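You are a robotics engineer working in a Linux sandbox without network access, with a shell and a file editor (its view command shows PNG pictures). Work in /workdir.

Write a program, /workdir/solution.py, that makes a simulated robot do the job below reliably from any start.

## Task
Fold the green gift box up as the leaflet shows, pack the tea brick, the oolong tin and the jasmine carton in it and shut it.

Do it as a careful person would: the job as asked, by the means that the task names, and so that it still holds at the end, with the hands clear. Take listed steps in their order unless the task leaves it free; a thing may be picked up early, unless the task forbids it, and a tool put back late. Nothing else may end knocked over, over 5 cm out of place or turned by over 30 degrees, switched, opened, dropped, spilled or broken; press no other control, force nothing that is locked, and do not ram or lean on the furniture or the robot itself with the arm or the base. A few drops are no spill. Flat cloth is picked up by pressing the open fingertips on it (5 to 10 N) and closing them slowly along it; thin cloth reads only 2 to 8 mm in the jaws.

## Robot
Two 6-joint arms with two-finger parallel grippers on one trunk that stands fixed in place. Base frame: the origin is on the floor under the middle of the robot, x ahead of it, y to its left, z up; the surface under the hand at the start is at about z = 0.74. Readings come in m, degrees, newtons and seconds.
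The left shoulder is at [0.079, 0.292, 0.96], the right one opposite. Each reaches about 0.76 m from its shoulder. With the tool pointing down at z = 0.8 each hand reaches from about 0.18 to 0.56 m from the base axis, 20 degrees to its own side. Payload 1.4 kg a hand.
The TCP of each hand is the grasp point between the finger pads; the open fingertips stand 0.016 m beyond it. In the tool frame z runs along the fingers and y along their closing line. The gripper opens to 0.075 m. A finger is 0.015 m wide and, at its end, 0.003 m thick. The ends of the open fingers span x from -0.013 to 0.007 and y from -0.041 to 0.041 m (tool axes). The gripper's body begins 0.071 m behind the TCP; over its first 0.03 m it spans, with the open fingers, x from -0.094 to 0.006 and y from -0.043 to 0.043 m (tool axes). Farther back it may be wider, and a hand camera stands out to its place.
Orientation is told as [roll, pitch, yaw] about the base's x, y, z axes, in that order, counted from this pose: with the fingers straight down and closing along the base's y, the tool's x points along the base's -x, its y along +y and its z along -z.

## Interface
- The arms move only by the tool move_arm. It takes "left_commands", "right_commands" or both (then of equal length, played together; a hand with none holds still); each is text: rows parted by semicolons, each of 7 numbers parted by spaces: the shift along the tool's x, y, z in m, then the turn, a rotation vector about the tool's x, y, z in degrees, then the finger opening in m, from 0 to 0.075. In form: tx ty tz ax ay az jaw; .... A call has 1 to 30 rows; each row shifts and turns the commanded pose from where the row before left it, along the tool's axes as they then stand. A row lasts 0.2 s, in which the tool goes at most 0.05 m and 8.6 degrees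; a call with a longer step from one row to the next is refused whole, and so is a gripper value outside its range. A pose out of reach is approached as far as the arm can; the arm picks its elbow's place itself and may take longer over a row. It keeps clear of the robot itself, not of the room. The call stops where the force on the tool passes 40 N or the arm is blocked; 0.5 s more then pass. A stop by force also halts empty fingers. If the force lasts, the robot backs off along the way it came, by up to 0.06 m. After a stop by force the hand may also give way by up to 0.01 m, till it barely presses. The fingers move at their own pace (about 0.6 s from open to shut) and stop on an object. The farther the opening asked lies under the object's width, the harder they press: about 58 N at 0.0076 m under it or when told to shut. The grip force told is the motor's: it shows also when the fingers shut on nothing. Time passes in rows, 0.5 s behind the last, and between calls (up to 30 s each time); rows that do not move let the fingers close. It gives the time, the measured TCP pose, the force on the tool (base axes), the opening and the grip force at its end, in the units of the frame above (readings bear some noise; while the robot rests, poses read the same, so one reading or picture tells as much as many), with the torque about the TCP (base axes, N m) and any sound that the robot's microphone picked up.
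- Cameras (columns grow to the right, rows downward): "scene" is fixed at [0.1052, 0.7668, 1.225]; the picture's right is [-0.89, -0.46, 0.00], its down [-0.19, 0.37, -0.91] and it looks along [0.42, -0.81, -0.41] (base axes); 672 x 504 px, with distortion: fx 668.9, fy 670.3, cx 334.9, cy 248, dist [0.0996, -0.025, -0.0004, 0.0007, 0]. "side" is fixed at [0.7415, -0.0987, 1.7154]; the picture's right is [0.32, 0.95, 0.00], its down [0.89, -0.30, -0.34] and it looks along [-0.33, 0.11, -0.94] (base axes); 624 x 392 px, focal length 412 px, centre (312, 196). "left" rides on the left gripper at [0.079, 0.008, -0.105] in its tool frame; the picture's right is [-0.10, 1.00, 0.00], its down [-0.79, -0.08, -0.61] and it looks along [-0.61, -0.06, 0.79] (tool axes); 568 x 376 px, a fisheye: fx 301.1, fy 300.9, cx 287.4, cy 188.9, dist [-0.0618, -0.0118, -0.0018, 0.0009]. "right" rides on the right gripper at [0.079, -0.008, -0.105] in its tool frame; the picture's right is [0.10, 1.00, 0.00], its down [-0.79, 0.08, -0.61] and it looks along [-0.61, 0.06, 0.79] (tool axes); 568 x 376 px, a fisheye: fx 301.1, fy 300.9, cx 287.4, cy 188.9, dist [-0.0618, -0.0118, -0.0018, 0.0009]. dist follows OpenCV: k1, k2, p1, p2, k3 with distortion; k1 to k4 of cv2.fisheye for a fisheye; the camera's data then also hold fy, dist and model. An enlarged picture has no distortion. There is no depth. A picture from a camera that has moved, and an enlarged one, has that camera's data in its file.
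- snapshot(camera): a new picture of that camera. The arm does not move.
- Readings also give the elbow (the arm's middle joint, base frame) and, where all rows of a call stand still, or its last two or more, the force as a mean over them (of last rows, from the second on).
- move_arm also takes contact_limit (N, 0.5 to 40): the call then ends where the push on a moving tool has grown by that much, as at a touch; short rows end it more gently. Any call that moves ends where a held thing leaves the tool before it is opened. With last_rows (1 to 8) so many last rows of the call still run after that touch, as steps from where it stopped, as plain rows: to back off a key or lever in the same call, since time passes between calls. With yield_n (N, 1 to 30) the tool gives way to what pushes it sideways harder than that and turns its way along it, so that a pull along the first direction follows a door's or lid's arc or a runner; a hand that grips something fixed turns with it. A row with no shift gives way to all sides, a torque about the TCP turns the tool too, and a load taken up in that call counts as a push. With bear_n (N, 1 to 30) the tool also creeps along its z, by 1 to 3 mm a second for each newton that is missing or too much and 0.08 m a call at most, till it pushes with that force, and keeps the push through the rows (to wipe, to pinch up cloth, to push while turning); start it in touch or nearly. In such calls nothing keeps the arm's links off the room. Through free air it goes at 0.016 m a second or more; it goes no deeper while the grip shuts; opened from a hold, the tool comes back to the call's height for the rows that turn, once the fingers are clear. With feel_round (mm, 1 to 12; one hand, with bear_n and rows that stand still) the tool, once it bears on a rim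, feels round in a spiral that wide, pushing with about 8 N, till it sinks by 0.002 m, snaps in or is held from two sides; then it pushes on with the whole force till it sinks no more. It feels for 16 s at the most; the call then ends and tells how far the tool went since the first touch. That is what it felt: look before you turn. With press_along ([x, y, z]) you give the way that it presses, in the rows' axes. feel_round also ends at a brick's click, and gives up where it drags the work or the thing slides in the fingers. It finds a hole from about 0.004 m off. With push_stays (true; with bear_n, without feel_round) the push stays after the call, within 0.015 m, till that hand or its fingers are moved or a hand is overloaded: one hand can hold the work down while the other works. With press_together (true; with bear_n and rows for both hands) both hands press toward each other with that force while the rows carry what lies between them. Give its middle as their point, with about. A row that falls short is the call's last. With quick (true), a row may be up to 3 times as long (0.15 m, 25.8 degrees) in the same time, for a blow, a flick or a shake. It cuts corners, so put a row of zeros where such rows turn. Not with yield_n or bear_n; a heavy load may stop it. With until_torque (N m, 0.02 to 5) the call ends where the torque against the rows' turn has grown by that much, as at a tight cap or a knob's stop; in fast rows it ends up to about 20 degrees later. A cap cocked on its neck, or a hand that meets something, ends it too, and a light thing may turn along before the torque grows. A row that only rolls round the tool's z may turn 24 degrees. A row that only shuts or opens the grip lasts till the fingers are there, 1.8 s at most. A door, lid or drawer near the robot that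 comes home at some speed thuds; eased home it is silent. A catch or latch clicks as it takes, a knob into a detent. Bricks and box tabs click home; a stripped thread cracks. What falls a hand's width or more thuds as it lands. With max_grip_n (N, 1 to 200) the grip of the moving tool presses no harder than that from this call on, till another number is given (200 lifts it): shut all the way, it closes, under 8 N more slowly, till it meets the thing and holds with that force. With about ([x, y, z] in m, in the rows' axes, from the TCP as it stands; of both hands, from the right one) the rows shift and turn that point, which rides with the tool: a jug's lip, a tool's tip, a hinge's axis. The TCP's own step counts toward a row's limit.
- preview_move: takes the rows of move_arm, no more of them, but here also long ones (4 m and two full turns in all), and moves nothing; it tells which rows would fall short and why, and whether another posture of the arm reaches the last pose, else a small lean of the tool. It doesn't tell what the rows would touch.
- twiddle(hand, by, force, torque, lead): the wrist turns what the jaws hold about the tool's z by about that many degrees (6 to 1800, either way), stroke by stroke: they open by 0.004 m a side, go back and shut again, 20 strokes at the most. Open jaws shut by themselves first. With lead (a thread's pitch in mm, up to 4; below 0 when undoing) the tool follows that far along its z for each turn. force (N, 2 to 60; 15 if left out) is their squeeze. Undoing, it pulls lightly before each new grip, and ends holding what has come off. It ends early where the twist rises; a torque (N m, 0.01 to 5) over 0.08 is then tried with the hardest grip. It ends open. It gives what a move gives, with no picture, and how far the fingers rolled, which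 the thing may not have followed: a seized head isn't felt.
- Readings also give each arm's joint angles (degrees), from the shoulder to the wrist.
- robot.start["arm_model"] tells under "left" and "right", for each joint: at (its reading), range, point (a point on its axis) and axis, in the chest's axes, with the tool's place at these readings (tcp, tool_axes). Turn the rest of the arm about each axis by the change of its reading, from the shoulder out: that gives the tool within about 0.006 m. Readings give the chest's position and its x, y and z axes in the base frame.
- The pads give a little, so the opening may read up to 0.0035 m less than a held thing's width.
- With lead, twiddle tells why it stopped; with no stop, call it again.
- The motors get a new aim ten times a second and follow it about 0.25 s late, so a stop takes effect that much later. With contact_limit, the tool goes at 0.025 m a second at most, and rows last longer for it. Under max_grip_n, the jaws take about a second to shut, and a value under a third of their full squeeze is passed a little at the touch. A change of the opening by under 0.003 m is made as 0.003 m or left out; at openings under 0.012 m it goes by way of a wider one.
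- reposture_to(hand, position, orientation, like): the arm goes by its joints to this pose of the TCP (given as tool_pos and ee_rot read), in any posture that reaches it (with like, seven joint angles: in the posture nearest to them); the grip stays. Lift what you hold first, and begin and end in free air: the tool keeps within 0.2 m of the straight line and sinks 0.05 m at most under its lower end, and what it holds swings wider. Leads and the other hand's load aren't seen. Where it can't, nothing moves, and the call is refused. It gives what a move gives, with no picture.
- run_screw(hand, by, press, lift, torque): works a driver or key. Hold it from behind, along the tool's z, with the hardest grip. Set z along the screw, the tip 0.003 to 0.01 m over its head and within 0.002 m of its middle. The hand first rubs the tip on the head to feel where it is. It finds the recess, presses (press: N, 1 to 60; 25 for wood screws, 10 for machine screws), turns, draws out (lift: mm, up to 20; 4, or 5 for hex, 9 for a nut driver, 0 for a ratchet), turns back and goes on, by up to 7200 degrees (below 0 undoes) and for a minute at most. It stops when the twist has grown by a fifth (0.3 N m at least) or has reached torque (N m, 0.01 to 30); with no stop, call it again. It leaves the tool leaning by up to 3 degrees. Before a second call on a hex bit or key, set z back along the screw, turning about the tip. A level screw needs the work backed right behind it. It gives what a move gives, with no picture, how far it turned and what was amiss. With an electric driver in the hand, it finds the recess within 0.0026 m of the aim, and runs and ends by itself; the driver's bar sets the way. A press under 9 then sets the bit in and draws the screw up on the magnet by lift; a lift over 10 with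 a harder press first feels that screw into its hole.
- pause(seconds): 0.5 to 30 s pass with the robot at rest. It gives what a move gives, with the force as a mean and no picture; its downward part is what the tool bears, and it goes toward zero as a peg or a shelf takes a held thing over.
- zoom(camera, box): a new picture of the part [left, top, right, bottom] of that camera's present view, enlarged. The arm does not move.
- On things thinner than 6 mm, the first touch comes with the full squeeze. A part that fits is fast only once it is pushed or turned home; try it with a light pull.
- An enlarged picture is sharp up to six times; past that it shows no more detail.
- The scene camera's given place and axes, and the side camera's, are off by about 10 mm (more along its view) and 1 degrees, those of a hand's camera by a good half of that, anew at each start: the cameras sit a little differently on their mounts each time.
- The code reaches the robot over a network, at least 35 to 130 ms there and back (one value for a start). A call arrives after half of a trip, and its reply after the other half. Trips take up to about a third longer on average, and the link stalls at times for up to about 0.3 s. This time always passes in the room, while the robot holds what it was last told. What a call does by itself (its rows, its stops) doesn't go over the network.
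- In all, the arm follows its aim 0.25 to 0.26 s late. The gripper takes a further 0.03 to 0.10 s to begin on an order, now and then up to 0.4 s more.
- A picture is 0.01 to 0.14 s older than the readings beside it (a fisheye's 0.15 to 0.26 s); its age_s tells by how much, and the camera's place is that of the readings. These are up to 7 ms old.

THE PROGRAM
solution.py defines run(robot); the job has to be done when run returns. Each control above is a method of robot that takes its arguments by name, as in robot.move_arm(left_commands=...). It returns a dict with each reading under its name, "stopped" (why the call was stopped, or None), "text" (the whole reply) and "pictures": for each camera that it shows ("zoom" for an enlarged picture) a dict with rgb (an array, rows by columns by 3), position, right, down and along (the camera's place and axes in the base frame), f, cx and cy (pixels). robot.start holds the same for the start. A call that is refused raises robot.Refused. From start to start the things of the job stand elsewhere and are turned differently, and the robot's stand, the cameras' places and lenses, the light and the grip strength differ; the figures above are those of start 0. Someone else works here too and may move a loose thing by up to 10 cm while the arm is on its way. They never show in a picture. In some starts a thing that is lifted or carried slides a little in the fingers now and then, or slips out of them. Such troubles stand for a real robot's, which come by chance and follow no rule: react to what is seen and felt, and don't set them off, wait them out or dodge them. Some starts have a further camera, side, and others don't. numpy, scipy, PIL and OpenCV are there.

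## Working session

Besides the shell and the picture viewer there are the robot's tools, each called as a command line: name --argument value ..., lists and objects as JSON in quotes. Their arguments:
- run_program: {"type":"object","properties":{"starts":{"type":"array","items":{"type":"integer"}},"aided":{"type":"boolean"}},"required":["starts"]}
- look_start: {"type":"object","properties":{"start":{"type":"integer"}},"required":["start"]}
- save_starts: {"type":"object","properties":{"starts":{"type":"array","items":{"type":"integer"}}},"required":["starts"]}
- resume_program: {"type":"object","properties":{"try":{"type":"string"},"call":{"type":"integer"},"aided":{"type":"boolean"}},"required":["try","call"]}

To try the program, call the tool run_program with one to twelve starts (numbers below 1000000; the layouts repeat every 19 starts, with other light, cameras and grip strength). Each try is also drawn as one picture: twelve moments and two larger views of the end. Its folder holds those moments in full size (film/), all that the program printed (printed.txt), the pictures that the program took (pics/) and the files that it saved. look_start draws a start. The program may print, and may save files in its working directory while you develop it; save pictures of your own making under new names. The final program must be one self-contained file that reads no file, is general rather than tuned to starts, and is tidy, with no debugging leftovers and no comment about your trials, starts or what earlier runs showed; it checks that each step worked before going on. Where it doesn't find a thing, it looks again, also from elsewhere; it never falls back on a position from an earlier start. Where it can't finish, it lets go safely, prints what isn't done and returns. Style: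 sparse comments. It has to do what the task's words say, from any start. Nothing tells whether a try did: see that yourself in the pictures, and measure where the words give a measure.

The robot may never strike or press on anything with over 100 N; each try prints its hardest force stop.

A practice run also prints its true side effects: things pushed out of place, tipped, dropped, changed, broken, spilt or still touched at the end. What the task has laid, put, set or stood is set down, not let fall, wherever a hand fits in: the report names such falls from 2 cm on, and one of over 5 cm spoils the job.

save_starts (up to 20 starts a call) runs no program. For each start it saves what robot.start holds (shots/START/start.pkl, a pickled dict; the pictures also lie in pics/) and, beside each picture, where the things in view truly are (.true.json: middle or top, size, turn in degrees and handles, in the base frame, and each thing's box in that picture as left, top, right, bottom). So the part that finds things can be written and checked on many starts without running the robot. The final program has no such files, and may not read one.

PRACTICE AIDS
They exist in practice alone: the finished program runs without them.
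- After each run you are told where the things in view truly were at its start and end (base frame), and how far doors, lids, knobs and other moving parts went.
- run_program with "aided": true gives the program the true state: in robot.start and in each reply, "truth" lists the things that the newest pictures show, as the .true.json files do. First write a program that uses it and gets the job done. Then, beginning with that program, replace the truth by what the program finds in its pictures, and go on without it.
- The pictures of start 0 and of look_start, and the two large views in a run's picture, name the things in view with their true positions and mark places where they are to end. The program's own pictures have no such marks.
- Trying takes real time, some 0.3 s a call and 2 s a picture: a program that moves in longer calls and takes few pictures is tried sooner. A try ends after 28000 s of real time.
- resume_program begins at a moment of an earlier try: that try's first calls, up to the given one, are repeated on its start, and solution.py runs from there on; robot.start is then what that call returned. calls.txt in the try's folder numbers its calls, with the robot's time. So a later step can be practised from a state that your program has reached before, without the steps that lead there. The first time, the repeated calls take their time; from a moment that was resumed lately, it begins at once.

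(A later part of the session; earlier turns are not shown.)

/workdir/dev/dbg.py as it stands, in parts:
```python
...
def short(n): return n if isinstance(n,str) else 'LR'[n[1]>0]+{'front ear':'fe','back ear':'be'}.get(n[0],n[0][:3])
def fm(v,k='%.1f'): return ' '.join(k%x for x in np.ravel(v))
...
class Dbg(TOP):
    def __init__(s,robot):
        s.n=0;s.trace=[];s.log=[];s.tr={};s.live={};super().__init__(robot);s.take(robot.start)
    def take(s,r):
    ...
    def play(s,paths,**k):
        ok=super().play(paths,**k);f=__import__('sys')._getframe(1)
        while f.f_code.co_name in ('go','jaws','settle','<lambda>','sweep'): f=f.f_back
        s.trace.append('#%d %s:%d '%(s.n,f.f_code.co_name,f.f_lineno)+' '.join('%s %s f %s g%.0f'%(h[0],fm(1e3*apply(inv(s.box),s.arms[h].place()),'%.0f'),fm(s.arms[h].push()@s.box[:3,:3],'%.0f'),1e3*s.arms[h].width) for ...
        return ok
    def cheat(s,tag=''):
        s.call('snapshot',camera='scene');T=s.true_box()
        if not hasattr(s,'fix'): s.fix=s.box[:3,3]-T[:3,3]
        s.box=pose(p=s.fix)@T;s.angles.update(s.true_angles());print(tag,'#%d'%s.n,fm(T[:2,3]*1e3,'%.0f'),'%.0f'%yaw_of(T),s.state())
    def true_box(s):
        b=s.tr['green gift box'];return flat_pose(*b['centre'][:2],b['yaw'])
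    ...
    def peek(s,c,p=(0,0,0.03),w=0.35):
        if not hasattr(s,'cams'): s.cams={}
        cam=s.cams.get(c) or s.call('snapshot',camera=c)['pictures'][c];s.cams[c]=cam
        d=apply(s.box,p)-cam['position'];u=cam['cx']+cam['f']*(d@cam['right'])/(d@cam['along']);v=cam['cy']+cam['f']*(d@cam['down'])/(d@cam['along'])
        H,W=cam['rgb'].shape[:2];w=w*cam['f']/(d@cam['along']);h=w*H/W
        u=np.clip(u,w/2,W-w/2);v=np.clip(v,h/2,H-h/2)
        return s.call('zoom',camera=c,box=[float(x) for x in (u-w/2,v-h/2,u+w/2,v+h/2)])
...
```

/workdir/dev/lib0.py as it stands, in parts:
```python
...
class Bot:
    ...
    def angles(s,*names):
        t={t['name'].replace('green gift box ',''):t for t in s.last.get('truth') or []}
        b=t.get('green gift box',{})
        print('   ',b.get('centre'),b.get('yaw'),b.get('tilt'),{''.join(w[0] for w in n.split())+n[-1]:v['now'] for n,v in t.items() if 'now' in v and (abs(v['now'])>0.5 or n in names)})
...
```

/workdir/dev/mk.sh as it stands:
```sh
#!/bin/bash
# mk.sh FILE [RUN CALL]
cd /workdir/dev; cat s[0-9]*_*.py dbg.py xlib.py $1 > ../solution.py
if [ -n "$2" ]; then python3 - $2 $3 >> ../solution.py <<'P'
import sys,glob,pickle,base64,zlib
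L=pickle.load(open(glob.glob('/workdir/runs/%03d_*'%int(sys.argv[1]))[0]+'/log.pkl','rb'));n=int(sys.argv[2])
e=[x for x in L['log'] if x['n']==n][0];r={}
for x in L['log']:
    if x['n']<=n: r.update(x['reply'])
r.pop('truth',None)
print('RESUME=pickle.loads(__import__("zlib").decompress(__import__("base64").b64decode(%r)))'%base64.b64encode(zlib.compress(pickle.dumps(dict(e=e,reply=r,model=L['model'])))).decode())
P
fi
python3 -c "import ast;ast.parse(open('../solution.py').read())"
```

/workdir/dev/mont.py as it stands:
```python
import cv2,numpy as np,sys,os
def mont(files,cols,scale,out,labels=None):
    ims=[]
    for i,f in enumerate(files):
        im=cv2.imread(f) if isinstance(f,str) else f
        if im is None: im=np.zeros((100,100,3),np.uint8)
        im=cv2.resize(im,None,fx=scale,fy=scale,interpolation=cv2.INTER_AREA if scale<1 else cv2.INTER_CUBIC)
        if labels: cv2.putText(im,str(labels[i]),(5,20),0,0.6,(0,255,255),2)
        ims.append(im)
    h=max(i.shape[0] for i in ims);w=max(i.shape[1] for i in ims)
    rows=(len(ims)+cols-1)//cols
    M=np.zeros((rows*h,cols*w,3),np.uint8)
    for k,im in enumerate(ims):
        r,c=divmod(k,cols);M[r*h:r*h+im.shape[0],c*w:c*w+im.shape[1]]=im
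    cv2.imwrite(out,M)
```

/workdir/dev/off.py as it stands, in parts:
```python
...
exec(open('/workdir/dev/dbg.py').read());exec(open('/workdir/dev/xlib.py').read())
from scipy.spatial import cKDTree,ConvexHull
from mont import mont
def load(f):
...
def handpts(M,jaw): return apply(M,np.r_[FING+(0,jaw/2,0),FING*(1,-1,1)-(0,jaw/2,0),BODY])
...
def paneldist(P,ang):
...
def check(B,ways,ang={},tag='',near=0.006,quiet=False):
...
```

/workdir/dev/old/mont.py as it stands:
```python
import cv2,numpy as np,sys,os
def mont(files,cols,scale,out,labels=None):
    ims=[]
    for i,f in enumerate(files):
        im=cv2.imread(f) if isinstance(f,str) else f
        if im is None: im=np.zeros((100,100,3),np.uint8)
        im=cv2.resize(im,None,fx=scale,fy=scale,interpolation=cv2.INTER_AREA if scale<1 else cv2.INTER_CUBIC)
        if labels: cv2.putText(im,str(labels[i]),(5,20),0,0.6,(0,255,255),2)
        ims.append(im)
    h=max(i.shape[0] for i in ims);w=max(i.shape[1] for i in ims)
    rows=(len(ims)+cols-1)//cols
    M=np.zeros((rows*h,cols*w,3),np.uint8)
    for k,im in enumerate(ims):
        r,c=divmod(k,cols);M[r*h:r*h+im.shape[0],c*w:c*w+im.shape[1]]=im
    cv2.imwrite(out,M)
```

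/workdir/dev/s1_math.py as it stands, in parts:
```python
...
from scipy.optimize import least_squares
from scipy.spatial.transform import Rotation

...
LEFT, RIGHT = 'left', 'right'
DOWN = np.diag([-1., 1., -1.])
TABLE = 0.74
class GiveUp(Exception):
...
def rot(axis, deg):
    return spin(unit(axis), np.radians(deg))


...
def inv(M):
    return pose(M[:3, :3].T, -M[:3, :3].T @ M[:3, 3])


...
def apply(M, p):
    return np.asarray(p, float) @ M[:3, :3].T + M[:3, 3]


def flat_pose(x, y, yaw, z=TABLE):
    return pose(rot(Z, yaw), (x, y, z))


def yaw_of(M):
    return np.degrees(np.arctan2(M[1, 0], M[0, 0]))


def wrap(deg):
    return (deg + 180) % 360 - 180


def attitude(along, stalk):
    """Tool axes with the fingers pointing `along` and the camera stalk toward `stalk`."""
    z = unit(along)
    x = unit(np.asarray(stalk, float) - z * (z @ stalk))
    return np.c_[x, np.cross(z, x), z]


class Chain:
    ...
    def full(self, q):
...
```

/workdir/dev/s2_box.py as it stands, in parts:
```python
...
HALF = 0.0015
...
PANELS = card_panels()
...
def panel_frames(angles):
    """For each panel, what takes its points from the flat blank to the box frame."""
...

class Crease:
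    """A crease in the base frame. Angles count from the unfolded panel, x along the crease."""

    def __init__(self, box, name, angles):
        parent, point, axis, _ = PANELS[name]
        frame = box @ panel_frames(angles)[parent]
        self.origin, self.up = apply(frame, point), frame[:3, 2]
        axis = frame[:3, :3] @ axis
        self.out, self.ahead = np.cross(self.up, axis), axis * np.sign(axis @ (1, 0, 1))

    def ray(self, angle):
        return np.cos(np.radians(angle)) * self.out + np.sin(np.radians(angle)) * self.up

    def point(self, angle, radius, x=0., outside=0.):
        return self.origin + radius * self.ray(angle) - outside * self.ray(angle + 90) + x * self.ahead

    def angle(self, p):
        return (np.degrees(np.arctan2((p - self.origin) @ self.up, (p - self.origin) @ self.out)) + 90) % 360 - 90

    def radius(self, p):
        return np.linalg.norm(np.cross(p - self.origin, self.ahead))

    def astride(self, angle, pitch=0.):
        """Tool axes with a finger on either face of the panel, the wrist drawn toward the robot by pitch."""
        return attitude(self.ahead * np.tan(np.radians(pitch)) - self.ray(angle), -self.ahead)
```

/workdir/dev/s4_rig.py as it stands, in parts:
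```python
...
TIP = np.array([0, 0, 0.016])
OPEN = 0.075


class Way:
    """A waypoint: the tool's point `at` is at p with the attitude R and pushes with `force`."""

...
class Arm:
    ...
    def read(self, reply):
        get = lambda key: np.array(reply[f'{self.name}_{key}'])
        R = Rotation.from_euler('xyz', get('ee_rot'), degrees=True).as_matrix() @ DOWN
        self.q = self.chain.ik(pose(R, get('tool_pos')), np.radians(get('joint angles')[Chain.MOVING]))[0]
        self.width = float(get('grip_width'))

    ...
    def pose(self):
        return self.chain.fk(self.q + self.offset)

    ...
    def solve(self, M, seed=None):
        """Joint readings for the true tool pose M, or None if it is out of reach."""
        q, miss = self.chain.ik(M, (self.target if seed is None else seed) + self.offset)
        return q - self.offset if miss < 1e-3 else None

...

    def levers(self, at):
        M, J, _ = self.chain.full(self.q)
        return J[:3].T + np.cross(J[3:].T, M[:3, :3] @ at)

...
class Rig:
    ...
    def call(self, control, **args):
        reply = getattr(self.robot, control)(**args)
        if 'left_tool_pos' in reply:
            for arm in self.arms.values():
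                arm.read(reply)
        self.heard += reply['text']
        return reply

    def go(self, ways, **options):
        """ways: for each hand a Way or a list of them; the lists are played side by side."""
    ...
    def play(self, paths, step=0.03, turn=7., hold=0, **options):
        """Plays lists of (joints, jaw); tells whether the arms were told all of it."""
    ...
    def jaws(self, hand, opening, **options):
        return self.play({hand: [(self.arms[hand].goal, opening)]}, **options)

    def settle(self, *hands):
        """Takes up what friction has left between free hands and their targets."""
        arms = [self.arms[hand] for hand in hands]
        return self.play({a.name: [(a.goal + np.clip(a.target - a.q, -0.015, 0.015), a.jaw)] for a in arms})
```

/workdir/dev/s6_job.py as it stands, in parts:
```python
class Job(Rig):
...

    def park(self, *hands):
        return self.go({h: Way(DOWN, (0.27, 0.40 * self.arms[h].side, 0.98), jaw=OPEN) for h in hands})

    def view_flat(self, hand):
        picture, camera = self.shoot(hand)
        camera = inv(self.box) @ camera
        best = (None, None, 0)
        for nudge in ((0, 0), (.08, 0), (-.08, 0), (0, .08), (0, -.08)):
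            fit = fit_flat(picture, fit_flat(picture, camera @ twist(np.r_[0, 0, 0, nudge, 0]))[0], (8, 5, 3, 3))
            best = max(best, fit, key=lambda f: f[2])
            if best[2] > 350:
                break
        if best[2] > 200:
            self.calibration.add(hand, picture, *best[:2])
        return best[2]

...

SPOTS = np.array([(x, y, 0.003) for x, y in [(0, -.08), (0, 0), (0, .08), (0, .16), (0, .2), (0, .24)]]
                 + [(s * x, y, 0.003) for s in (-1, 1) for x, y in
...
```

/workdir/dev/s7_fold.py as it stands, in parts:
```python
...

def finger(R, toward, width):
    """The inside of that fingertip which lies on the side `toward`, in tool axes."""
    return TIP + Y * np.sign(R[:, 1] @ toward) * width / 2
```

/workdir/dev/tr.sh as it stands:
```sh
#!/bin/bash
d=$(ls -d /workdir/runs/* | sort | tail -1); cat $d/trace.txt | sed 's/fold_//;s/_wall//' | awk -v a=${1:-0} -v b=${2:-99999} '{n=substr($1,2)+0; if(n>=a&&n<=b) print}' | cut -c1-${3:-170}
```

```bash
/workdir/dev/tr.sh
```

```text
#161 front:681 l -15 -96 18 f -1 2 -2 g26 r -14 65 7 f 0 1 0 g0 | back=76 front=22 Lbe=-25 Rbe=-25
#162 front:683 l -14 -93 18 f -1 2 -1 g26 r -15 66 5 f 0 1 0 g0 | back=76 front=22 Lbe=-25 Rbe=-25
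#163 front:684 l -13 -91 23 f -0 0 -4 g2 | back=77 front=36 Lbe=-25 Rbe=-25
#164 front:685 l -11 -29 38 f -1 -1 -12 g2 | BOX -1 2 2 y-1 t2 back=65 front=118 Lbe=-25 lid=-4 Rbe=-25
#165 front:687 r -13 57 -0 f 0 -2 -5 g0 | BOX -1 1 2 y-1 t2 back=65 front=118 Lbe=-25 lid=-4 Rbe=-25
#166 front:688 l -15 -30 37 f 0 2 0 g30 | BOX -2 2 2 y-2 t2 back=71 front=99 Lbe=-23 lid=-2 Rbe=-24
#167 front:689 l -14 -23 35 f -0 3 -2 g31 | BOX -2 2 2 y-2 t2 back=71 front=108 Lbe=-23 lid=-2 Rbe=-24
#168 front:689 l -14 -21 35 f 0 3 -1 g31 | BOX -2 2 2 y-2 t2 back=71 front=112 Lbe=-23 lid=-2 Rbe=-24
#169 front:689 l -13 -15 33 f 0 4 -2 g31 | BOX -2 2 2 y-2 t2 back=71 front=122 Lbe=-23 lid=-2 Rbe=-24
#170 front:689 l -13 -9 30 f 0 3 -3 g31 | BOX -2 2 2 y-2 t2 back=71 front=135 Lbe=-23 lid=-2 Rbe=-24
#171 front:689 l -13 -8 29 f -1 4 -7 g30 | BOX -2 2 2 y-2 t2 back=72 front=137 Lbe=-23 Lfe=-2 lid=-2 Rbe=-24 Rfe=-2
#172 front:689 l -12 -7 28 f -1 5 -10 g30 | BOX -2 2 2 y-2 t2 back=75 front=141 Lbe=-23 Lfe=-7 lid=-2 Rbe=-24 Rfe=-7
#173 front:689 l -12 -7 27 f -2 6 -13 g30 | BOX -2 2 2 y-2 t2 back=75 front=142 Lbe=-23 Lfe=-10 lid=-2 Rbe=-24 Rfe=-10
#174 front:689 l -12 -6 26 f -1 6 -16 g30 | BOX -2 2 2 y-2 t2 back=75 front=144 Lbe=-23 Lfe=-14 lid=-2 Rbe=-24 Rfe=-14
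#175 front:689 l -11 -6 24 f -1 6 -18 g30 | BOX -2 2 2 y-2 t2 back=76 front=146 Lbe=-23 Lfe=-19 lid=-2 Rbe=-24 Rfe=-19
#176 front:689 l -11 -6 23 f -1 6 -20 g30 | BOX -2 2 2 y-2 t2 back=76 front=147 Lbe=-23 Lfe=-22 lid=-2 Rbe=-24 Rfe=-22
#178 front:691 l -15 -56 97 f 1 -0 2 g30 | BOX -1 2 2 y-1 t1 back=76 front=90 Lbe=-23 Lfe=-17 Rbe=-24 Rfe=-17
#179 front:692 r -12 177 97 f 1 2 2 g0 | BOX 0 13 -0 y-4 t0 back=78 front=89 Lbe=-23 Lfe=-17 Rfe=-17 tuck=10
#180 park:518 l 108 -417 238 f 0 0 1 g75 r 123 382 237 f 0 0 3 g75 | BOX 0 13 -0 y-4 t0 back=78 Lbe=-23 Rbe=-24 Rfe=-17 tuck=10
```

```bash
cd /workdir/dev; cat > t8.py <<'E'
from off import *
print(fm(np.degrees(ARMS[LEFT].chain.limits),'%.0f'))
ang={'front':88,'back':78}
for s in (-1,1): ang['front ear',s]=-20;ang['back ear',s]=-25
for yaw,x,y in ((180,.385,-.02),(225,.378,-.01),(270,.37,0)):
    B=flat_pose(x,y,yaw);c=Crease(B,'front',ang);ex=B[:3,0]
    R=attitude(-Z,ex)
    check(B,{LEFT:Way(R,apply(B,(0.03,-.054,.035)),jaw=0)},ang,'turn %d'%yaw)
B=flat_pose(.37,0,-90)
for s,h,o in ((1,RIGHT,LEFT),(-1,LEFT,RIGHT)):
  for st in (1,-1):
    hold=Way(attitude(B[:3,:3]@(s*.0,0,-1),B[:3,:3]@(0,st,0)),apply(B,(-s*.183,0,.003)),-10*Z,.045)
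    check(B,{o:hold},ang,'hold %d %d'%(s,st))
s,h,o=1,RIGHT,LEFT
hold=Way(attitude(-Z,B[:3,:3]@(0,1,0)),apply(B,(-s*.183,0,.003)),-10*Z,.045)
for nm,e in (('back ear',1),('front ear',-1)):
  for a in (-45,-25,20,60,90,120,152):
    A=dict(ang);A[nm,s]=max(a,-25);c=Crease(B,(nm,s),A)
    yaw=np.interp(a,(0,90,150),(0,5,22))*e
    al=rot(Z,-yaw*s)@(-s*np.cos(np.radians(48)),0,-np.sin(np.radians(48)))
    p=c.point(a,.036,0,.0055);p=p+c.ahead*(TABLE+.028-p[2])/c.ahead[2]
    check(B,{h:Way(attitude(B[:3,:3]@al,Z),p,jaw=0),o:hold},A,'%s %d %s'%(nm,a,fm(1e3*apply(inv(B),p),'%.0f')))
  ang[nm,s]=92
E
python3 t8.py
```

```text
-148 173 -88 118 2 175 -88 88 2 178 -118 118
turn 180 l q 38 45 86 49 90 38 mar 39 trunk 101 z 35/106 xmax 0.47 front:-1
turn 225 l q 42 37 100 43 90 87 mar 31 trunk 87 z 35/106 xmax 0.42 front:-1
turn 270 l UNREACH 71 q 48 36 102 42 90 118
hold 1 1 l UNREACH 289 q 19 21 139 21 90 118
hold 1 -1 l q 18 38 107 35 90 18 mar 56 trunk 113 z 3/74 xmax 0.49 Ltop:0 Linn:-0
hold -1 1 r UNREACH 132 q 25 25 131 24 90 -118
hold -1 -1 r q 18 38 107 35 90 18 mar 56 trunk 113 z 3/74 xmax 0.49 Rtop:0 Rinn:-0
back ear -45 112 90 28 r q 5 50 100 25 48 97 mar 21 trunk 102 z 6/18 xmax 0.53 Rbe:0 | l UNREACH 289 q 19 21 139 21 90 118
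back ear -25 120 80 28 r q 4 48 103 25 48 95 mar 23 trunk 104 z 6/18 xmax 0.52 Rbe:-1 | l UNREACH 289 q 19 21 139 21 90 118
back ear 20 126 52 28 r q 3 44 113 19 48 96 mar 22 trunk 110 z 6/18 xmax 0.49 Rbe:-1 | l UNREACH 289 q 19 21 139 21 90 118
back ear 60 113 31 28 r q 6 40 122 10 49 102 mar 16 trunk 129 z 6/18 xmax 0.46 Rbe:-1 Rinn:5 | l UNREACH 289 q 19 21 139 21 90 118
back ear 90 96 23 28 r q 9 39 126 3 50 109 mar 9 trunk 131 z 6/18 xmax 0.45 Rbe:-0 Rinn:3 | l UNREACH 289 q 19 21 139 21 90 118
back ear 120 77 25 28 r UNREACH 24 q 14 36 133 -12 53 118 | l UNREACH 289 q 19 21 139 21 90 118
back ear 152 61 37 28 r UNREACH 73 q 18 37 136 -23 59 118 | l UNREACH 289 q 19 21 139 21 90 118
front ear -45 112 -84 28 r q 9 29 149 -6 49 101 mar 17 trunk 93 z 6/18 xmax 0.36 Rfe:1 | l UNREACH 289 q 19 21 139 21 90 118
front ear -25 120 -75 28 r q 6 30 146 -2 48 98 mar 20 trunk 102 z 6/18 xmax 0.37 Rfe:-1 | l UNREACH 289 q 19 21 139 21 90 118
front ear 20 126 -48 28 r q 4 33 138 6 48 94 mar 24 trunk 131 z 6/18 xmax 0.40 Rfe:0 | l UNREACH 289 q 19 21 139 21 90 118
front ear 60 113 -26 28 r q 6 36 131 10 48 94 mar 24 trunk 135 z 6/18 xmax 0.42 Rfe:-1 Rinn:5 | l UNREACH 289 q 19 21 139 21 90 118
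front ear 90 96 -19 28 r q 9 38 127 11 48 96 mar 22 trunk 132 z 6/18 xmax 0.44 Rfe:-0 Rinn:3 | l UNREACH 289 q 19 21 139 21 90 118
front ear 120 77 -21 28 r q 13 41 119 21 48 89 mar 29 trunk 127 z 6/18 xmax 0.46 Rfe:-1 Rinn:3 | l UNREACH 289 q 19 21 139 21 90 118
front ear 152 61 -33 28 r q 16 44 113 28 48 82 mar 36 trunk 109 z 6/18 xmax 0.47 Rfe:-1 Rout:3 Rtop:3 Rinn:3 | l UNREACH 289 q 19 21 139 21 90 118
```

```bash
cd /workdir/dev; cat > t8.py <<'E'
from off import *
import itertools
ang={'front':88,'back':84}
for s in (-1,1): ang['front ear',s]=-20;ang['back ear',s]=-25
B=flat_pose(.37,0,-90);s,h=1,RIGHT
for nm,e in (('back ear',1),('front ear',-1)):
  for a in (-25,60,155):
    A=dict(ang);A[nm,s]=a;c=Crease(B,(nm,s),A);res=[]
    for pitch,yaw,roll in itertools.product((40,50,60),(-30,-15,0,15,30,45),(0,20,40,60,90)):
        al=rot(Z,-yaw*s)@(-s*np.cos(np.radians(pitch)),0,-np.sin(np.radians(pitch)))
        p=c.point(a,.036,0,.0065);p=p+c.ahead*(TABLE+.028-p[2])/c.ahead[2]
        R=attitude(B[:3,:3]@al,Z);R=rot(R[:,2],roll*s)@R
        r=check(B,{h:Way(R,p,jaw=0)},A,quiet=True)[h]
        if r is None: continue
        other=min([d for n,d in r['D'].items() if n!=(nm,s)]+[.03]);own=r['D'].get((nm,s),0)
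        if r['mar'].min()>10 and other>.006 and own>-.0003 and r['trunk']>.02: res.append('%d/%d/%d:%.0f'%(pitch,yaw,roll,other*1e3))
    print(nm,a,' '.join(res))
  ang[nm,s]=92
E
python3 t8.py
```

```text
back ear -25 
back ear 60 40/-30/0:6 50/-30/0:16 50/-30/20:12 50/-30/40:15 50/-15/0:9 50/-15/20:9 50/0/0:9 60/-15/20:9
back ear 155 
front ear -25 
front ear 60 50/-30/0:7 50/-30/20:6 50/-15/0:7 50/0/0:9 50/45/90:7 60/-30/0:22 60/-15/0:22
front ear 155 50/-30/0:7 50/-30/20:6 50/-15/0:7 60/-30/0:10 60/-30/20:17 60/-15/0:15
```

```bash
cd /workdir/dev; cat > t8.py <<'E'
from off import *
import itertools
ang={'front':88,'back':84}
for s in (-1,1): ang['front ear',s]=-20;ang['back ear',s]=-25
B=flat_pose(.37,0,-90);s,h=1,RIGHT
for nm,e in (('back ear',1),('front ear',-1)):
  for a in (-25,155):
    A=dict(ang);A[nm,s]=a;c=Crease(B,(nm,s),A);res=[]
    for pitch,yaw,roll in itertools.product((45,55,65),(-30,-15,0,15,30),(-60,-40,-20,0,20)):
        al=rot(Z,-yaw*s)@(-s*np.cos(np.radians(pitch)),0,-np.sin(np.radians(pitch)))
        R=attitude(B[:3,:3]@al,Z);R=rot(R[:,2],roll*s)@R
        for off in np.arange(.004,.02,.002):
            p=c.point(a,.036,0,off);p=p+c.ahead*(TABLE+.028-p[2])/c.ahead[2];w=Way(R,p,jaw=0)
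            if paneldist(apply(inv(B),handpts(w.pose,0)),A).get((nm,s),1)>0: break
        else: continue
        r=check(B,{h:w},A,quiet=True)[h]
        if r is None: continue
        other=min([d for n,d in r['D'].items() if n!=(nm,s)]+[.03])
        if r['mar'].min()>8 and other>.005 and r['trunk']>.02: res.append('%d/%d/%d:o%.0f,c%.0f'%(pitch,yaw,roll,off*1e3,other*1e3))
    print(nm,a,' '.join(res))
  ang[nm,s]=92
E
python3 t8.py
```

```text
back ear -25 45/-30/-20:o10,c30 45/-30/0:o8,c30 45/-30/20:o8,c30 45/-15/-60:o12,c30 45/-15/-40:o12,c30 45/-15/-20:o12,c30 45/-15/0:o10,c30 45/-15/20:o12,c16 45/0/-60:o16,c30 45/0/-40:o16,c30 45/0/-20:o14,c29 45/0/0:o16,c20 45/15/-40:o18,c30 45/15/-20:o18,c14 55/-30/-60:o10,c30 55/-30/-40:o10,c30 55/-30/-20:o10,c28 55/-30/0:o8,c27 55/-30/20:o10,c28 55/-15/-60:o12,c29 55/-15/-40:o12,c30 55/-15/-20:o12,c27 55/-15/0:o10,c27 55/-15/20:o14,c22 55/0/-60:o16,c27 55/0/-40:o16,c30 55/0/-20:o12,c25 55/0/0:o14,c25 55/15/-60:o18,c22 55/15/-40:o18,c25 55/15/-20:o18,c22 65/-30/-60:o10,c23 65/-30/-40:o10,c28 65/-30/-20:o10,c25 65/-30/20:o10,c8 65/-15/-60:o12,c22 65/-15/-40:o12,c25 65/-15/-20:o10,c20 65/-15/20:o14,c10 65/0/-60:o14,c20 65/0/-40:o14,c21 65/0/-20:o12,c10 65/15/-60:o16,c15 65/15/-40:o14,c16 65/30/-60:o18,c9 65/30/-40:o16,c10
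back ear 155 
front ear -25 45/0/0:o14,c17 45/15/-20:o14,c16 55/-15/20:o16,c29 55/0/0:o14,c25 55/15/-20:o14,c28 55/30/-40:o14,c30 65/0/0:o14,c30 65/15/-20:o14,c30 65/30/-40:o14,c30
front ear 155 55/-30/0:o8,c9 55/-30/20:o6,c16 55/-15/-20:o8,c12 55/-15/0:o8,c16 55/0/-40:o8,c9 55/0/-20:o8,c10 65/-30/0:o8,c9 65/-30/20:o8,c18 65/-15/-20:o8,c11 65/-15/0:o8,c16 65/0/-40:o8,c10 65/0/-20:o8,c11 65/15/-60:o8,c6 65/15/-40:o10,c8 65/30/-60:o12,c5 65/30/-40:o12,c6
```

```bash
cd /workdir/dev; cat > t8.py <<'E'
from off import *
import itertools
ang={'front':88,'back':84}
for s in (-1,1): ang['front ear',s]=-20;ang['back ear',s]=-25
s,h=1,RIGHT
for bx,by in ((.37,0),(.40,0)):
  B=flat_pose(bx,by,-90)
  nm='back ear';a=152
  A=dict(ang);A[nm,s]=a;c=Crease(B,(nm,s),A);res=[]
  for pitch,yaw,roll in itertools.product((40,50,60),(0,15,30,45),(-90,-70,-50,-35,-20,0)):
        al=rot(Z,-yaw*s)@(-s*np.cos(np.radians(pitch)),0,-np.sin(np.radians(pitch)))
        R=attitude(B[:3,:3]@al,Z);R=rot(R[:,2],roll*s)@R
        for off in np.arange(.004,.02,.002):
            p=c.point(a,.038,0,off);p=p+c.ahead*(TABLE+.03-p[2])/c.ahead[2];w=Way(R,p,jaw=0)
            if paneldist(apply(inv(B),handpts(w.pose,0)),A).get((nm,s),1)>0: break
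        else: continue
        r=check(B,{h:w},A,quiet=True)[h]
        if r is None: continue
        other=min([(d,short(n)) for n,d in r['D'].items() if n!=(nm,s)]+[(.03,'')])
        if r['mar'].min()>3 and other[0]>0 and r['trunk']>.02: res.append('%d/%d/%d:o%.0f,%s%.0f,m%.0f'%(pitch,yaw,roll,off*1e3,other[1],other[0]*1e3,r['mar'].min()))
  print(bx,' '.join(res))
E
python3 t8.py
```

```text
0.37 40/30/-50:o4,Rinn1,m19 40/45/-70:o4,Rwin13,m23 50/30/-35:o6,Rwin6,m6 50/45/-70:o4,Rwin2,m25 50/45/-50:o6,Rwin16,m5 60/30/-35:o6,Rwin0,m7 60/45/-50:o6,Rwin8,m5
0.4 40/30/-50:o4,Rinn1,m21 40/45/-70:o4,Rwin13,m25 40/45/-50:o4,Rinn1,m4 50/30/-35:o6,Rwin6,m8 50/45/-70:o4,Rwin2,m27 50/45/-50:o6,Rwin16,m6 60/30/-35:o6,Rwin0,m9 60/45/-50:o6,Rwin8,m7
```

```bash
cd /workdir/dev; python3 - <<'E'
s=open('s7_fold.py').read()
b=s.index("def finger(R")
s=s[:b].rstrip()+'''

    def at(self, x, y, z=0.):
        return apply(self.box, (x, y, z))

    def aim(self, along, stalk):
        return attitude(self.box[:3, :3] @ along, self.box[:3, :3] @ stalk)

    def carry_box(self, goal):
        """Takes the front wall by its faces and slides the box to the goal."""
        crease, start, angle = self.crease('front'), self.box, self.angles['front']
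        turn = wrap(yaw_of(goal) - yaw_of(start))

        def way(share, radius=0.04, jaw=0.):
            box = pose(rot(Z, turn * share) @ start[:3, :3], start[:3, 3] + share * (goal - start)[:3, 3])
            return Way(attitude(-Z, -box[:3, 0]), apply(box @ inv(start), crease.point(angle, radius)), jaw=jaw)

        self.go({RIGHT: [way(0, 0.26, 0.04), way(0, 0.08), way(0)]})

    def hold_side(self, side):
        """The hand on this side pins the lying side wall; returns the ways that let go again."""
        hand = RIGHT if side > 0 else LEFT
        ways = [Way(self.aim(-Z, -Y), self.at(side * 0.185, 0, z), jaw=0.04) for z in (0.12, 0.012, 0.003)]
        self.go({hand: ways[:2]})
        self.go({hand: Way(self.aim(-Z, -Y), self.at(side * 0.185, 0, 0.003), -9 * Z)}, step=0.01)
        return {hand: ways[::-1]}

    def fold_ear(self, name, end, nudge=False):
        """A fingertip swings the ear round past its place, so that it springs back to a right angle."""
        (kind, side), crease, rest = name, self.crease(name), self.angles[name]
        hand, back = RIGHT if side > 0 else LEFT, kind == 'back ear'

        def way(angle, gap=0., lift=0.):
            yaw = np.interp(angle, (-25, 60, 152), (-10, 5, 42) if back else (5, -5, -15))
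            roll = np.interp(angle, (60, 152), (-45, -63)) if back else 0
            along = rot(Z, -yaw * side) @ rot(Y, -side * (43 if back else 55)) @ (-side * X)
            R = self.aim(along, rot(along, roll * side) @ Z)
            p = crease.point(angle, 0.038, 0.028 + lift, np.interp(angle, (0, 90), (0.014, 0.005)) + gap)
            return Way(R, p, jaw=0)

        self.go({hand: [way(rest, 0.03, 0.08), way(rest, 0.015)]})
        self.go({hand: [way(a) for a in np.linspace(rest, end, 10)]}, step=0.012)
        self.settle(hand)
        self.call('pause', seconds=7)
        self.go({hand: [way(a) for a in np.linspace(end, 80, 5)] + [way(70, 0.02, 0.08)]}, step=0.015)


'''+s[b:]
open('s7_fold.py','w').write(s)
E
cat > t8.py <<'E'
from off import *
ang={'front':88,'back':78}
for s in (-1,1): ang['front ear',s]=-20;ang['back ear',s]=-25
for h in (LEFT,RIGHT):
 for sg in (1,-1):
  for yaw,x,y in ((180,.385,-.02),(225,.378,-.01),(270,.37,0)):
    B=flat_pose(x,y,yaw);ex=B[:3,0]*sg
    for xx in (-.05,.05): check(B,{h:Way(attitude(-Z,ex),apply(B,(xx,-.054,.035)),jaw=0)},ang,'turn %d %d %.2f'%(sg,yaw,xx))
E
python3 t8.py | cut -c1-110
```

```text
turn 1 180 -0.05 l q 32 61 56 63 90 32 mar 25 trunk 78 z 35/106 xmax 0.55 front:-1 Lfe:5
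turn 1 180 0.05 l q 40 42 92 46 90 40 mar 42 trunk 81 z 35/106 xmax 0.45 front:-1
turn 1 225 -0.05 l q 31 39 96 45 90 76 mar 42 trunk 126 z 35/106 xmax 0.48 front:-1 Lfe:5
turn 1 225 0.05 l q 45 37 100 43 90 90 mar 28 trunk 73 z 35/106 xmax 0.41 front:-1
turn 1 270 -0.05 l UNREACH 38 q 39 26 118 35 90 118
turn 1 270 0.05 l UNREACH 78 q 50 38 98 44 90 118
turn -1 180 -0.05 l UNREACH 346 q 35 34 105 41 90 118
turn -1 180 0.05 l UNREACH 379 q 44 20 128 32 90 118
turn -1 225 -0.05 l q 43 37 100 43 90 -92 mar 26 trunk 128 z 35/106 xmax 0.46 front:-1
turn -1 225 0.05 l q 58 39 97 44 90 -77 mar 41 trunk 58 z 35/106 xmax 0.39 front:-1 Rfe:5
turn -1 270 -0.05 l q 49 37 100 43 90 -41 mar 45 trunk 123 z 35/106 xmax 0.38 front:-1
turn -1 270 0.05 l q 57 54 70 56 90 -33 mar 32 trunk 81 z 35/106 xmax 0.38 front:-1 Rfe:5
turn 1 180 -0.05 r UNREACH 32 q 39 82 15 84 90 39
turn 1 180 0.05 r q 46 52 74 55 90 46 mar 33 trunk 81 z 35/106 xmax 0.45 front:-1
turn 1 225 -0.05 r q 49 73 32 75 90 4 mar 13 trunk 52 z 35/106 xmax 0.47 front:-1 Lfe:5
turn 1 225 0.05 r q 50 44 88 48 90 5 mar 40 trunk 73 z 35/106 xmax 0.40 front:-1
turn 1 270 -0.05 r q 57 54 70 56 90 -33 mar 32 trunk 89 z 35/106 xmax 0.38 front:-1 Lfe:5
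turn 1 270 0.05 r q 49 37 100 43 90 -41 mar 45 trunk 123 z 35/106 xmax 0.38 front:-1
turn -1 180 -0.05 r UNREACH 59 q 45 53 70 56 90 -118
turn -1 180 0.05 r UNREACH 24 q 55 40 95 45 90 -118
turn -1 225 -0.05 r UNREACH 230 q 47 42 91 47 90 118
turn -1 225 0.05 r UNREACH 232 q 48 24 121 34 90 118
turn -1 270 -0.05 r UNREACH 78 q 50 38 98 44 90 118
turn -1 270 0.05 r UNREACH 38 q 39 26 118 35 90 118
```

```bash
cd /workdir/dev; python3 - <<'E'
s=open('s7_fold.py').read()
a=s.index("    def carry_box(");b=s.index("    def hold_side(")
s=s[:a]+'''    def turn_box(self, goal):
        """The right hand takes the front wall by its faces and slides the box round to the goal."""
        crease, start = self.crease('front'), self.box
        turn = wrap(yaw_of(goal) - yaw_of(start))

        def way(share, lift=0., jaw=0.):
            box = pose(rot(Z, turn * share) @ start[:3, :3], start[:3, 3] + share * (goal - start)[:3, 3])
            spot = apply(box @ inv(start), crease.point(self.angles['front'], 0.042)) + 0.04 * box[:3, 0]
            return Way(attitude(-Z, box[:3, 0]), spot + lift * Z, jaw=jaw)

        over = way(0).pose[:3, 3]
        route = [Way(rot(Y, -35) @ DOWN, (over[0], y, TABLE + 0.26)) for y in (-0.3, over[1])]
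        self.go({RIGHT: route + [way(0, 0.07, 0.035), way(0, jaw=0.035)]})
        self.settle(RIGHT)
        self.jaws(RIGHT, 0)
        held = self.arms[RIGHT].width > 0.001
        if held:
            self.go({RIGHT: [way(u) for u in np.linspace(0, 1, 6)]}, step=0.015, turn=6)
            self.box = goal
        self.jaws(RIGHT, 0.035)
        self.go({RIGHT: way(float(held), 0.09, 0.035)})
        return held

'''+s[b:]
open('s7_fold.py','w').write(s)
E
cat > x8.py <<'E'
def main(b):
    b.cheat()
    print(b.turn_box(flat_pose(.37,0,-90,b.box[2,3])));b.park(RIGHT);b.cheat('turned');b.peek('scene')
    for side in (1,-1):
        h=RIGHT if side>0 else LEFT
        up=b.hold_side(-side)
        for kind in ('back ear','front ear'):
            b.fold_ear((kind,side),152)
            if kind=='back ear': b.go({h:Way(b.aim(-Z-side*X*.7,-Y),b.at(side*.2,-.02,.13))})
        b.go(up);b.park(LEFT,RIGHT);b.cheat('ears');b.peek('scene');b.peek('side')
E
./mk.sh x8.py 39 181; python3 dry.py 88; python3 dry.py -20
```

```text
dry: 6 lines []
dry: 6 lines []
```

resume_program --try "039_start1" --call 181 --aided true

```text
start 1: the program ran to its end; ended at 368 s after 11 calls; force stops 0; side effects: none; picture: runs/040_start1/film.png
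truly, at the start (base frame, m): green gift box middle [0.416, -0.169, 0.741], turned 175.0 degrees; tea brick middle [0.422, 0.198, 0.75], turned -94.0 degrees; green gift box inside top [0.415, -0.173, 0.743], turned 175.0 degrees; oolong tin middle [0.396, 0.279, 0.751], turned -149.0 degrees; jasmine carton middle [0.462, -0.5, 0.751], turned 97.0 degrees; green gift box right back ear middle [0.296, -0.241, 0.741], turned to 0.0 degrees (shut 90.0, open 0.0); green gift box right outer wall middle [0.294, -0.159, 0.741], turned to -0.0 degrees (shut 90.0, open 0.0); green gift box back wall middle [0.409, -0.252, 0.741], turned to -0.0 degrees (shut 90.0, open 0.0); green gift box right lid wing middle [0.299, -0.325, 0.741], turned to 0.0 degrees (shut 90.0, open 0.0); green gift box right wall top middle [0.261, -0.156, 0.741], turned to 0.0 degrees (shut 90.0, open 0.0); green gift box right inner wall middle [0.23, -0.153, 0.741], turned to 0.0 degrees (shut 90.0, open 0.0); green gift box lid middle [0.402, -0.333, 0.741], turned to -0.0 degrees (shut 90.0, open 0.0); green gift box right front ear middle [0.309, -0.078, 0.741], turned to -0.0 degrees (shut 90.0, open 0.0); green gift box front wall middle [0.423, -0.087, 0.741], turned to 0.0 degrees (shut 90.0, open 0.0); green gift box tuck flap middle [0.395, -0.41, 0.741], turned to -0.0 degrees (shut 90.0, open 0.0); green gift box left back ear middle [0.522, -0.26, 0.741], turned to 0.0 degrees (shut 90.0, open 0.0)
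truly, at the end (base frame, m): green gift box middle [0.402, -0.067, 0.742], turned 163.0 degrees; tea brick middle [0.422, 0.198, 0.75], turned -94.0 degrees; green gift box inside top [0.4, -0.071, 0.743], turned 163.0 degrees; oolong tin middle [0.396, 0.279, 0.751], turned -149.0 degrees; jasmine carton middle [0.462, -0.5, 0.751], turned 97.0 degrees; green gift box tuck flap middle [0.37, -0.168, 0.922], turned to 9.5 degrees (shut 90.0, open 0.0); green gift box lid middle [0.376, -0.149, 0.847], turned to -1.7 degrees (shut 90.0, open 0.0); green gift box right lid wing middle [0.277, -0.119, 0.848], turned to 0.2 degrees (shut 90.0, open 0.0); green gift box left lid wing middle [0.474, -0.18, 0.848], turned to 0.2 degrees (shut 90.0, open 0.0); green gift box back wall middle [0.383, -0.126, 0.77], turned to 73.6 degrees (shut 90.0, open 0.0); green gift box right back ear middle [0.274, -0.101, 0.766], turned to -22.3 degrees (shut 90.0, open 0.0); green gift box left back ear middle [0.488, -0.167, 0.766], turned to -21.3 degrees (shut 90.0, open 0.0); green gift box right outer wall middle [0.285, -0.03, 0.742], turned to -0.1 degrees (shut 90.0, open 0.0); green gift box right front ear middle [0.313, 0.025, 0.769], turned to -17.0 degrees (shut 90.0, open 0.0)
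truly, parts that move: green gift box right back ear turns from 90 (shut) to 0 (open) degrees: 0 at the start, -25.1 to 0 on the way, -22.3 at the end; green gift box right outer wall turns from 90 (shut) to 0 (open) degrees: -0 at the start, -0.1 to 0.2 on the way, -0.1 at the end; green gift box back wall turns from 90 (shut) to 0 (open) degrees: -0 at the start, -0 to 77.5 on the way, 73.6 at the end; green gift box right lid wing turns from 90 (shut) to 0 (open) degrees: 0 at the start, 0 to 0.2 on the way, 0.2 at the end; green gift box right wall top turns from 90 (shut) to 0 (open) degrees: 0 at the start, 0 to 0 on the way, -0 at the end; green gift box right inner wall turns from 90 (shut) to 0 (open) degrees: 0 at the start, 0 to 0 on the way, -0 at the end; green gift box lid turns from 90 (shut) to 0 (open) degrees: -0 at the start, -4.1 to -0 on the way, -1.7 at the end; green gift box right front ear turns from 90 (shut) to 0 (open) degrees: -0 at the start, -35.3 to -0 on the way, -17 at the end
 #182 388 -22 177 back=78 Lbe=-23 Rbe=-24 Rfe=-17 tuck=10
False
turned #190 402 -67 163 back=74 Lbe=-21 lid=-2 Rbe=-22 Rfe=-17 tuck=10
GIVEUP the left hand cannot reach a pose that it needs [('main', 824), ('hold_side', 727), ('go', 410)]
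```

```bash
/workdir/dev/tr.sh
```

```text
#184 turn_box:712 r 42 -96 20 f -0 -0 -1 g35 | back=78 front=89 Lfe=-17 Rbe=-24 Rfe=-17
#185 turn_box:713 r 39 -91 16 f 0 -0 -0 g35 | back=78 front=89 Lfe=-17 Rbe=-24 Rfe=-17
#186 turn_box:714 r 39 -91 16 f -0 -0 -0 g0 | back=78 front=89 Lfe=-17 Rbe=-24 Rfe=-17
#187 turn_box:719 r 39 -92 16 f -0 -0 -0 g35 | back=78 front=89 Lfe=-17 Rbe=-24 Rfe=-17
#188 turn_box:720 r 42 -94 103 f -0 1 2 g35 | back=78 front=89 Lfe=-17 Rbe=-24 Rfe=-17 tuck=10
#189 park:518 r 98 377 239 f -0 -0 1 g75 | BOX -16 44 1 y-14 t0 back=74 Lbe=-21 lid=-2 Rbe=-22 Rfe=-17 tuck=10
```

```bash
cd /workdir/dev; python3 - <<'E'
s=open('s2_box.py').read()
s=s.replace("class Crease:",'''def box_points(angles, step=0.008):
    """Points all over the panels, in the box frame."""
    frames, points = panel_frames(angles), []
    for name, (*_, outline) in PANELS.items():
        low, high = outline.min(0), outline.max(0)
        grid = np.stack(np.meshgrid(*[np.linspace(a, b, int((b - a) / step) + 2) for a, b in zip(low, high)]), -1).reshape(-1, 2)
        grid = grid[[cv2.pointPolygonTest(outline, (float(x), float(y)), True) > -0.003 for x, y in grid]]
        points.append(apply(frames[name], np.c_[grid, np.full(len(grid), HALF)]))
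    return np.concatenate(points)


class Crease:''')
open('s2_box.py','w').write(s)
s=open('s1_math.py').read()
s=s.replace("from scipy.spatial.transform","from scipy.spatial import cKDTree\nfrom scipy.spatial.transform")
open('s1_math.py','w').write(s)
s=open('s4_rig.py').read()
s=s.replace('''    def levers(self, at):''','''    def spheres(self, q):
        """Middles and radii of balls that enclose the hand and the forearm."""
        M, _, joints = self.chain.full(q + self.offset)
        balls = np.r_[HAND_BALLS, FINGER_BALLS + (0, self.jaw / 2, 0, 0), FINGER_BALLS * (1, -1, 1, 1) - (0, self.jaw / 2, 0, 0)]
        forearm = np.linspace(joints[3], joints[2], 6)
        return np.r_[apply(M, balls[:, :3]), forearm], np.r_[balls[:, 3], np.full(6, 0.045)]

    def levers(self, at):''')
s=s.replace("OPEN = 0.075\n","""OPEN = 0.075
FINGER_BALLS = np.array([(0, 2, 10, 8), (-8, 3, -4, 16), (-28, 5, -14, 16), (-50, 8, -28, 18), (-10, 8, -32, 20), (-78, 10, -42, 20)]) / 1000
HAND_BALLS = np.array([(x, y, -68, 26) for x in (-14, -44, -76) for y in (-22, 22)]
                      + [(-44, 0, -110, 36), (-44, 0, -165, 60), (30, 0, -118, 12), (55, 0, -118, 12), (87, 0, -116, 21)]) / 1000
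""")
open('s4_rig.py','w').write(s)
s=open('s6_job.py').read()
a=s.index("    def park(");b=s.index("    def view_flat(")
s=s[:a]+'''    def obstacles(self, hand):
        """Points on the box, the table, the robot's trunk and the other arm."""
        other = self.arms[LEFT if hand == RIGHT else RIGHT]
        middles, radii = other.spheres(other.q)
        shell = middles[:, None] + radii[:, None, None] * np.r_[np.eye(3), -np.eye(3)]
        return cKDTree(np.r_[apply(self.box, box_points(self.angles)), shell.reshape(-1, 3), FURNITURE])

    def clearance(self, hand, q, obstacles):
        middles, radii = self.arms[hand].spheres(q)
        return (np.minimum(obstacles.query(middles)[0], middles[:, 2] - TABLE - 0.02) - radii).min()

    def route(self, hand, way):
        """Joint poses that lead to the waypoint, over the box if the straight way is not clear."""
        arm, obstacles, best = self.arms[hand], self.obstacles(hand), (-1, None)

        def detours(M):
            x, y, z = apply(M, TIP)
            lifted, high = pose(p=(0, 0, 0.07)) @ M, Way(rot(Y, -35) @ DOWN, (np.clip(x, 0.34, 0.45), y, TABLE + 0.27)).pose
            return [], [lifted], [high], [lifted, high]

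        for rise in detours(arm.pose):
            for fall in detours(way.pose):
                stops = [arm.q]
                for M in rise + fall[::-1] + [way.pose]:
                    stops.append(arm.solve(M, stops[-1]))
                    if stops[-1] is None:
                        break
                else:
                    gaps = [self.clearance(hand, q, obstacles) for a, b in zip(stops, stops[1:]) for q in np.linspace(a, b, 9)]
                    gap = min(min(gaps) - min(gaps[0], gaps[-1], 0.02), 0) - 0.0005 * len(stops)
                    best = max(best, (gap, stops[1:]), key=lambda option: option[0])
                    if gap > -0.0025:
                        return best[1]
        return best[1]

    def travel(self, ways):
        """Moves free hands to their waypoints."""
        paths = {}
        for hand, way in ways.items():
            arm, stops = self.arms[hand], self.route(hand, way)
            if stops is None:
                raise GiveUp(f'the {hand} hand cannot reach a pose that it needs')
            arm.target = stops[-1]
            paths[hand] = [(q, arm.jaw) for q in stops[:-1]] + [(stops[-1], arm.jaw if way.jaw is None else way.jaw)]
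        return self.play(paths, step=0.04, turn=8)

    def park(self, *hands):
        return self.travel({h: Way(DOWN, (0.27, 0.40 * self.arms[h].side, 0.98)) for h in hands})

'''+s[b:]
s=s.replace("SPOTS = np","FURNITURE = np.array([(x, y, z) for y in np.arange(-0.37, 0.38, 0.02) for x, z in ((0.15, 0.85), (0.15, 0.875), (0.15, 0.9), (0.12, 0.9))])\nSPOTS = np",1)
open('s6_job.py','w').write(s)
s=open('s7_fold.py').read()
s=s.replace('''        over = way(0).pose[:3, 3]
        route = [Way(rot(Y, -35) @ DOWN, (over[0], y, TABLE + 0.26)) for y in (-0.3, over[1])]
        self.go({RIGHT: route + [way(0, 0.07, 0.035), way(0, jaw=0.035)]})
''','''        self.travel({RIGHT: way(0, 0.06, 0.035)})
        self.go({RIGHT: way(0, jaw=0.035)})
''')
s=s.replace("        self.go({hand: ways[:2]})\n","        self.travel({hand: ways[0]})\n        self.go({hand: ways[1]})\n")
s=s.replace("self.go({hand: [way(rest, 0.03, 0.08), way(rest, 0.015)]})","self.travel({hand: way(rest, 0.03, 0.06)})\n        self.go({hand: way(rest, 0.015)})")
open('s7_fold.py','w').write(s)
s=open('dbg.py').read()
s=s.replace("s.call('snapshot',camera='scene');T=s.true_box()","s.call('snapshot',camera='scene');L=s.live\n        if 'side' in s.sides: s.call('snapshot',camera='side');s.live={**L,**s.live}\n        T=s.true_box()")
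s=s.replace("s.live={};super()","s.live={};s.sides=['side'];super()")
s=s.replace("('go','jaws','settle','<lambda>','sweep')","('go','jaws','settle','<lambda>','sweep','travel')")
open('dbg.py','w').write(s)
s=open('x8.py').read()
s=s.replace("            if kind=='back ear': b.go({h:Way(b.aim(-Z-side*X*.7,-Y),b.at(side*.2,-.02,.13))})\n","")
open('x8.py','w').write(s)
E
./mk.sh x8.py 39 181; time python3 dry.py 88; python3 dry.py -20
```

```text
dry: 6 lines []
dry: 6 lines []
real	0m2.405s
user	0m2.250s
sys	0m0.164s
```

resume_program --try "039_start1" --call 181 --aided true

```text
start 1: the program ran to its end; ended at 367 s after 13 calls; force stops 0; side effects: none; picture: runs/041_start1/film.png
truly, at the start (base frame, m): green gift box middle [0.416, -0.169, 0.741], turned 175.0 degrees; tea brick middle [0.422, 0.198, 0.75], turned -94.0 degrees; green gift box inside top [0.415, -0.173, 0.743], turned 175.0 degrees; oolong tin middle [0.396, 0.279, 0.751], turned -149.0 degrees; jasmine carton middle [0.462, -0.5, 0.751], turned 97.0 degrees; green gift box right back ear middle [0.296, -0.241, 0.741], turned to 0.0 degrees (shut 90.0, open 0.0); green gift box right outer wall middle [0.294, -0.159, 0.741], turned to -0.0 degrees (shut 90.0, open 0.0); green gift box back wall middle [0.409, -0.252, 0.741], turned to -0.0 degrees (shut 90.0, open 0.0); green gift box right lid wing middle [0.299, -0.325, 0.741], turned to 0.0 degrees (shut 90.0, open 0.0); green gift box right wall top middle [0.261, -0.156, 0.741], turned to 0.0 degrees (shut 90.0, open 0.0); green gift box right inner wall middle [0.23, -0.153, 0.741], turned to 0.0 degrees (shut 90.0, open 0.0); green gift box lid middle [0.402, -0.333, 0.741], turned to -0.0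 degrees (shut 90.0, open 0.0); green gift box right front ear middle [0.309, -0.078, 0.741], turned to -0.0 degrees (shut 90.0, open 0.0); green gift box front wall middle [0.423, -0.087, 0.741], turned to 0.0 degrees (shut 90.0, open 0.0); green gift box tuck flap middle [0.395, -0.41, 0.741], turned to -0.0 degrees (shut 90.0, open 0.0); green gift box left back ear middle [0.522, -0.26, 0.741], turned to 0.0 degrees (shut 90.0, open 0.0)
truly, at the end (base frame, m): green gift box middle [0.388, -0.022, 0.741], turned 177.0 degrees; tea brick middle [0.422, 0.198, 0.75], turned -94.0 degrees; green gift box inside top [0.388, -0.026, 0.743], turned 177.0 degrees; oolong tin middle [0.396, 0.279, 0.751], turned -149.0 degrees; jasmine carton middle [0.462, -0.5, 0.751], turned 97.0 degrees; green gift box tuck flap middle [0.382, -0.114, 0.925], turned to 9.8 degrees (shut 90.0, open 0.0); green gift box right lid wing middle [0.28, -0.094, 0.85], turned to 0.2 degrees (shut 90.0, open 0.0); green gift box lid middle [0.383, -0.1, 0.849], turned to -0.9 degrees (shut 90.0, open 0.0); green gift box right back ear middle [0.272, -0.084, 0.766], turned to -24.0 degrees (shut 90.0, open 0.0); green gift box left lid wing middle [0.486, -0.106, 0.85], turned to 0.2 degrees (shut 90.0, open 0.0); green gift box back wall middle [0.384, -0.082, 0.77], turned to 77.5 degrees (shut 90.0, open 0.0); green gift box right front ear middle [0.279, 0.046, 0.769], turned to -17.0 degrees (shut 90.0, open 0.0); green gift box left back ear middle [0.495, -0.097, 0.766], turned to -23.4 degrees (shut 90.0, open 0.0)
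truly, parts that move: green gift box right back ear turns from 90 (shut) to 0 (open) degrees: 0 at the start, -24 to 0 on the way, -24 at the end; green gift box right outer wall turns from 90 (shut) to 0 (open) degrees: -0 at the start, -0 to -0 on the way, 0 at the end; green gift box back wall turns from 90 (shut) to 0 (open) degrees: -0 at the start, -0 to 77.5 on the way, 77.5 at the end; green gift box right lid wing turns from 90 (shut) to 0 (open) degrees: 0 at the start, 0 to 0.2 on the way, 0.2 at the end; green gift box right wall top turns from 90 (shut) to 0 (open) degrees: 0 at the start, 0 to 0 on the way, -0 at the end; green gift box right inner wall turns from 90 (shut) to 0 (open) degrees: 0 at the start, 0 to 0 on the way, -0 at the end; green gift box lid turns from 90 (shut) to 0 (open) degrees: -0 at the start, -0.9 to -0 on the way, -0.9 at the end; green gift box right front ear turns from 90 (shut) to 0 (open) degrees: -0 at the start, -17 to -0 on the way, -17 at the end
 #183 388 -22 177 back=78 Lbe=-23 Rbe=-24 Rfe=-17 tuck=10
False
turned #192 388 -22 177 back=78 Lbe=-23 Rbe=-24 Rfe=-17 tuck=10
GIVEUP the left hand cannot reach a pose that it needs [('main', 896), ('hold_side', 795), ('travel', 580)]
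```

```bash
/workdir/dev/tr.sh
```

```text
#184 turn_box:779 r 43 -92 81 f 0 0 -1 g35 | back=78 front=89 Lfe=-17 Rbe=-24 Rfe=-17 tuck=10
#185 turn_box:780 r 41 -94 21 f 0 0 -1 g35 | back=78 front=89 Lfe=-17 Rbe=-24 Rfe=-17
#186 turn_box:781 r 39 -92 17 f 0 0 -1 g35 | back=78 front=89 Lfe=-17 Rbe=-24 Rfe=-17
#187 turn_box:782 r 40 -93 16 f 0 0 -0 g0 | back=78 front=89 Lfe=-17 Rbe=-24 Rfe=-17
#188 turn_box:787 r 39 -93 16 f 0 -0 -0 g35 | back=78 front=89 Lfe=-17 Rbe=-24 Rfe=-17
#189 turn_box:788 r 42 -91 103 f 0 0 2 g35 | back=78 front=89 Lfe=-17 Rbe=-24 Rfe=-17 tuck=10
#190 park:586 r 98 378 239 f 0 -0 1 g35 | back=78 Lbe=-23 Rbe=-24 Rfe=-17 tuck=10
```

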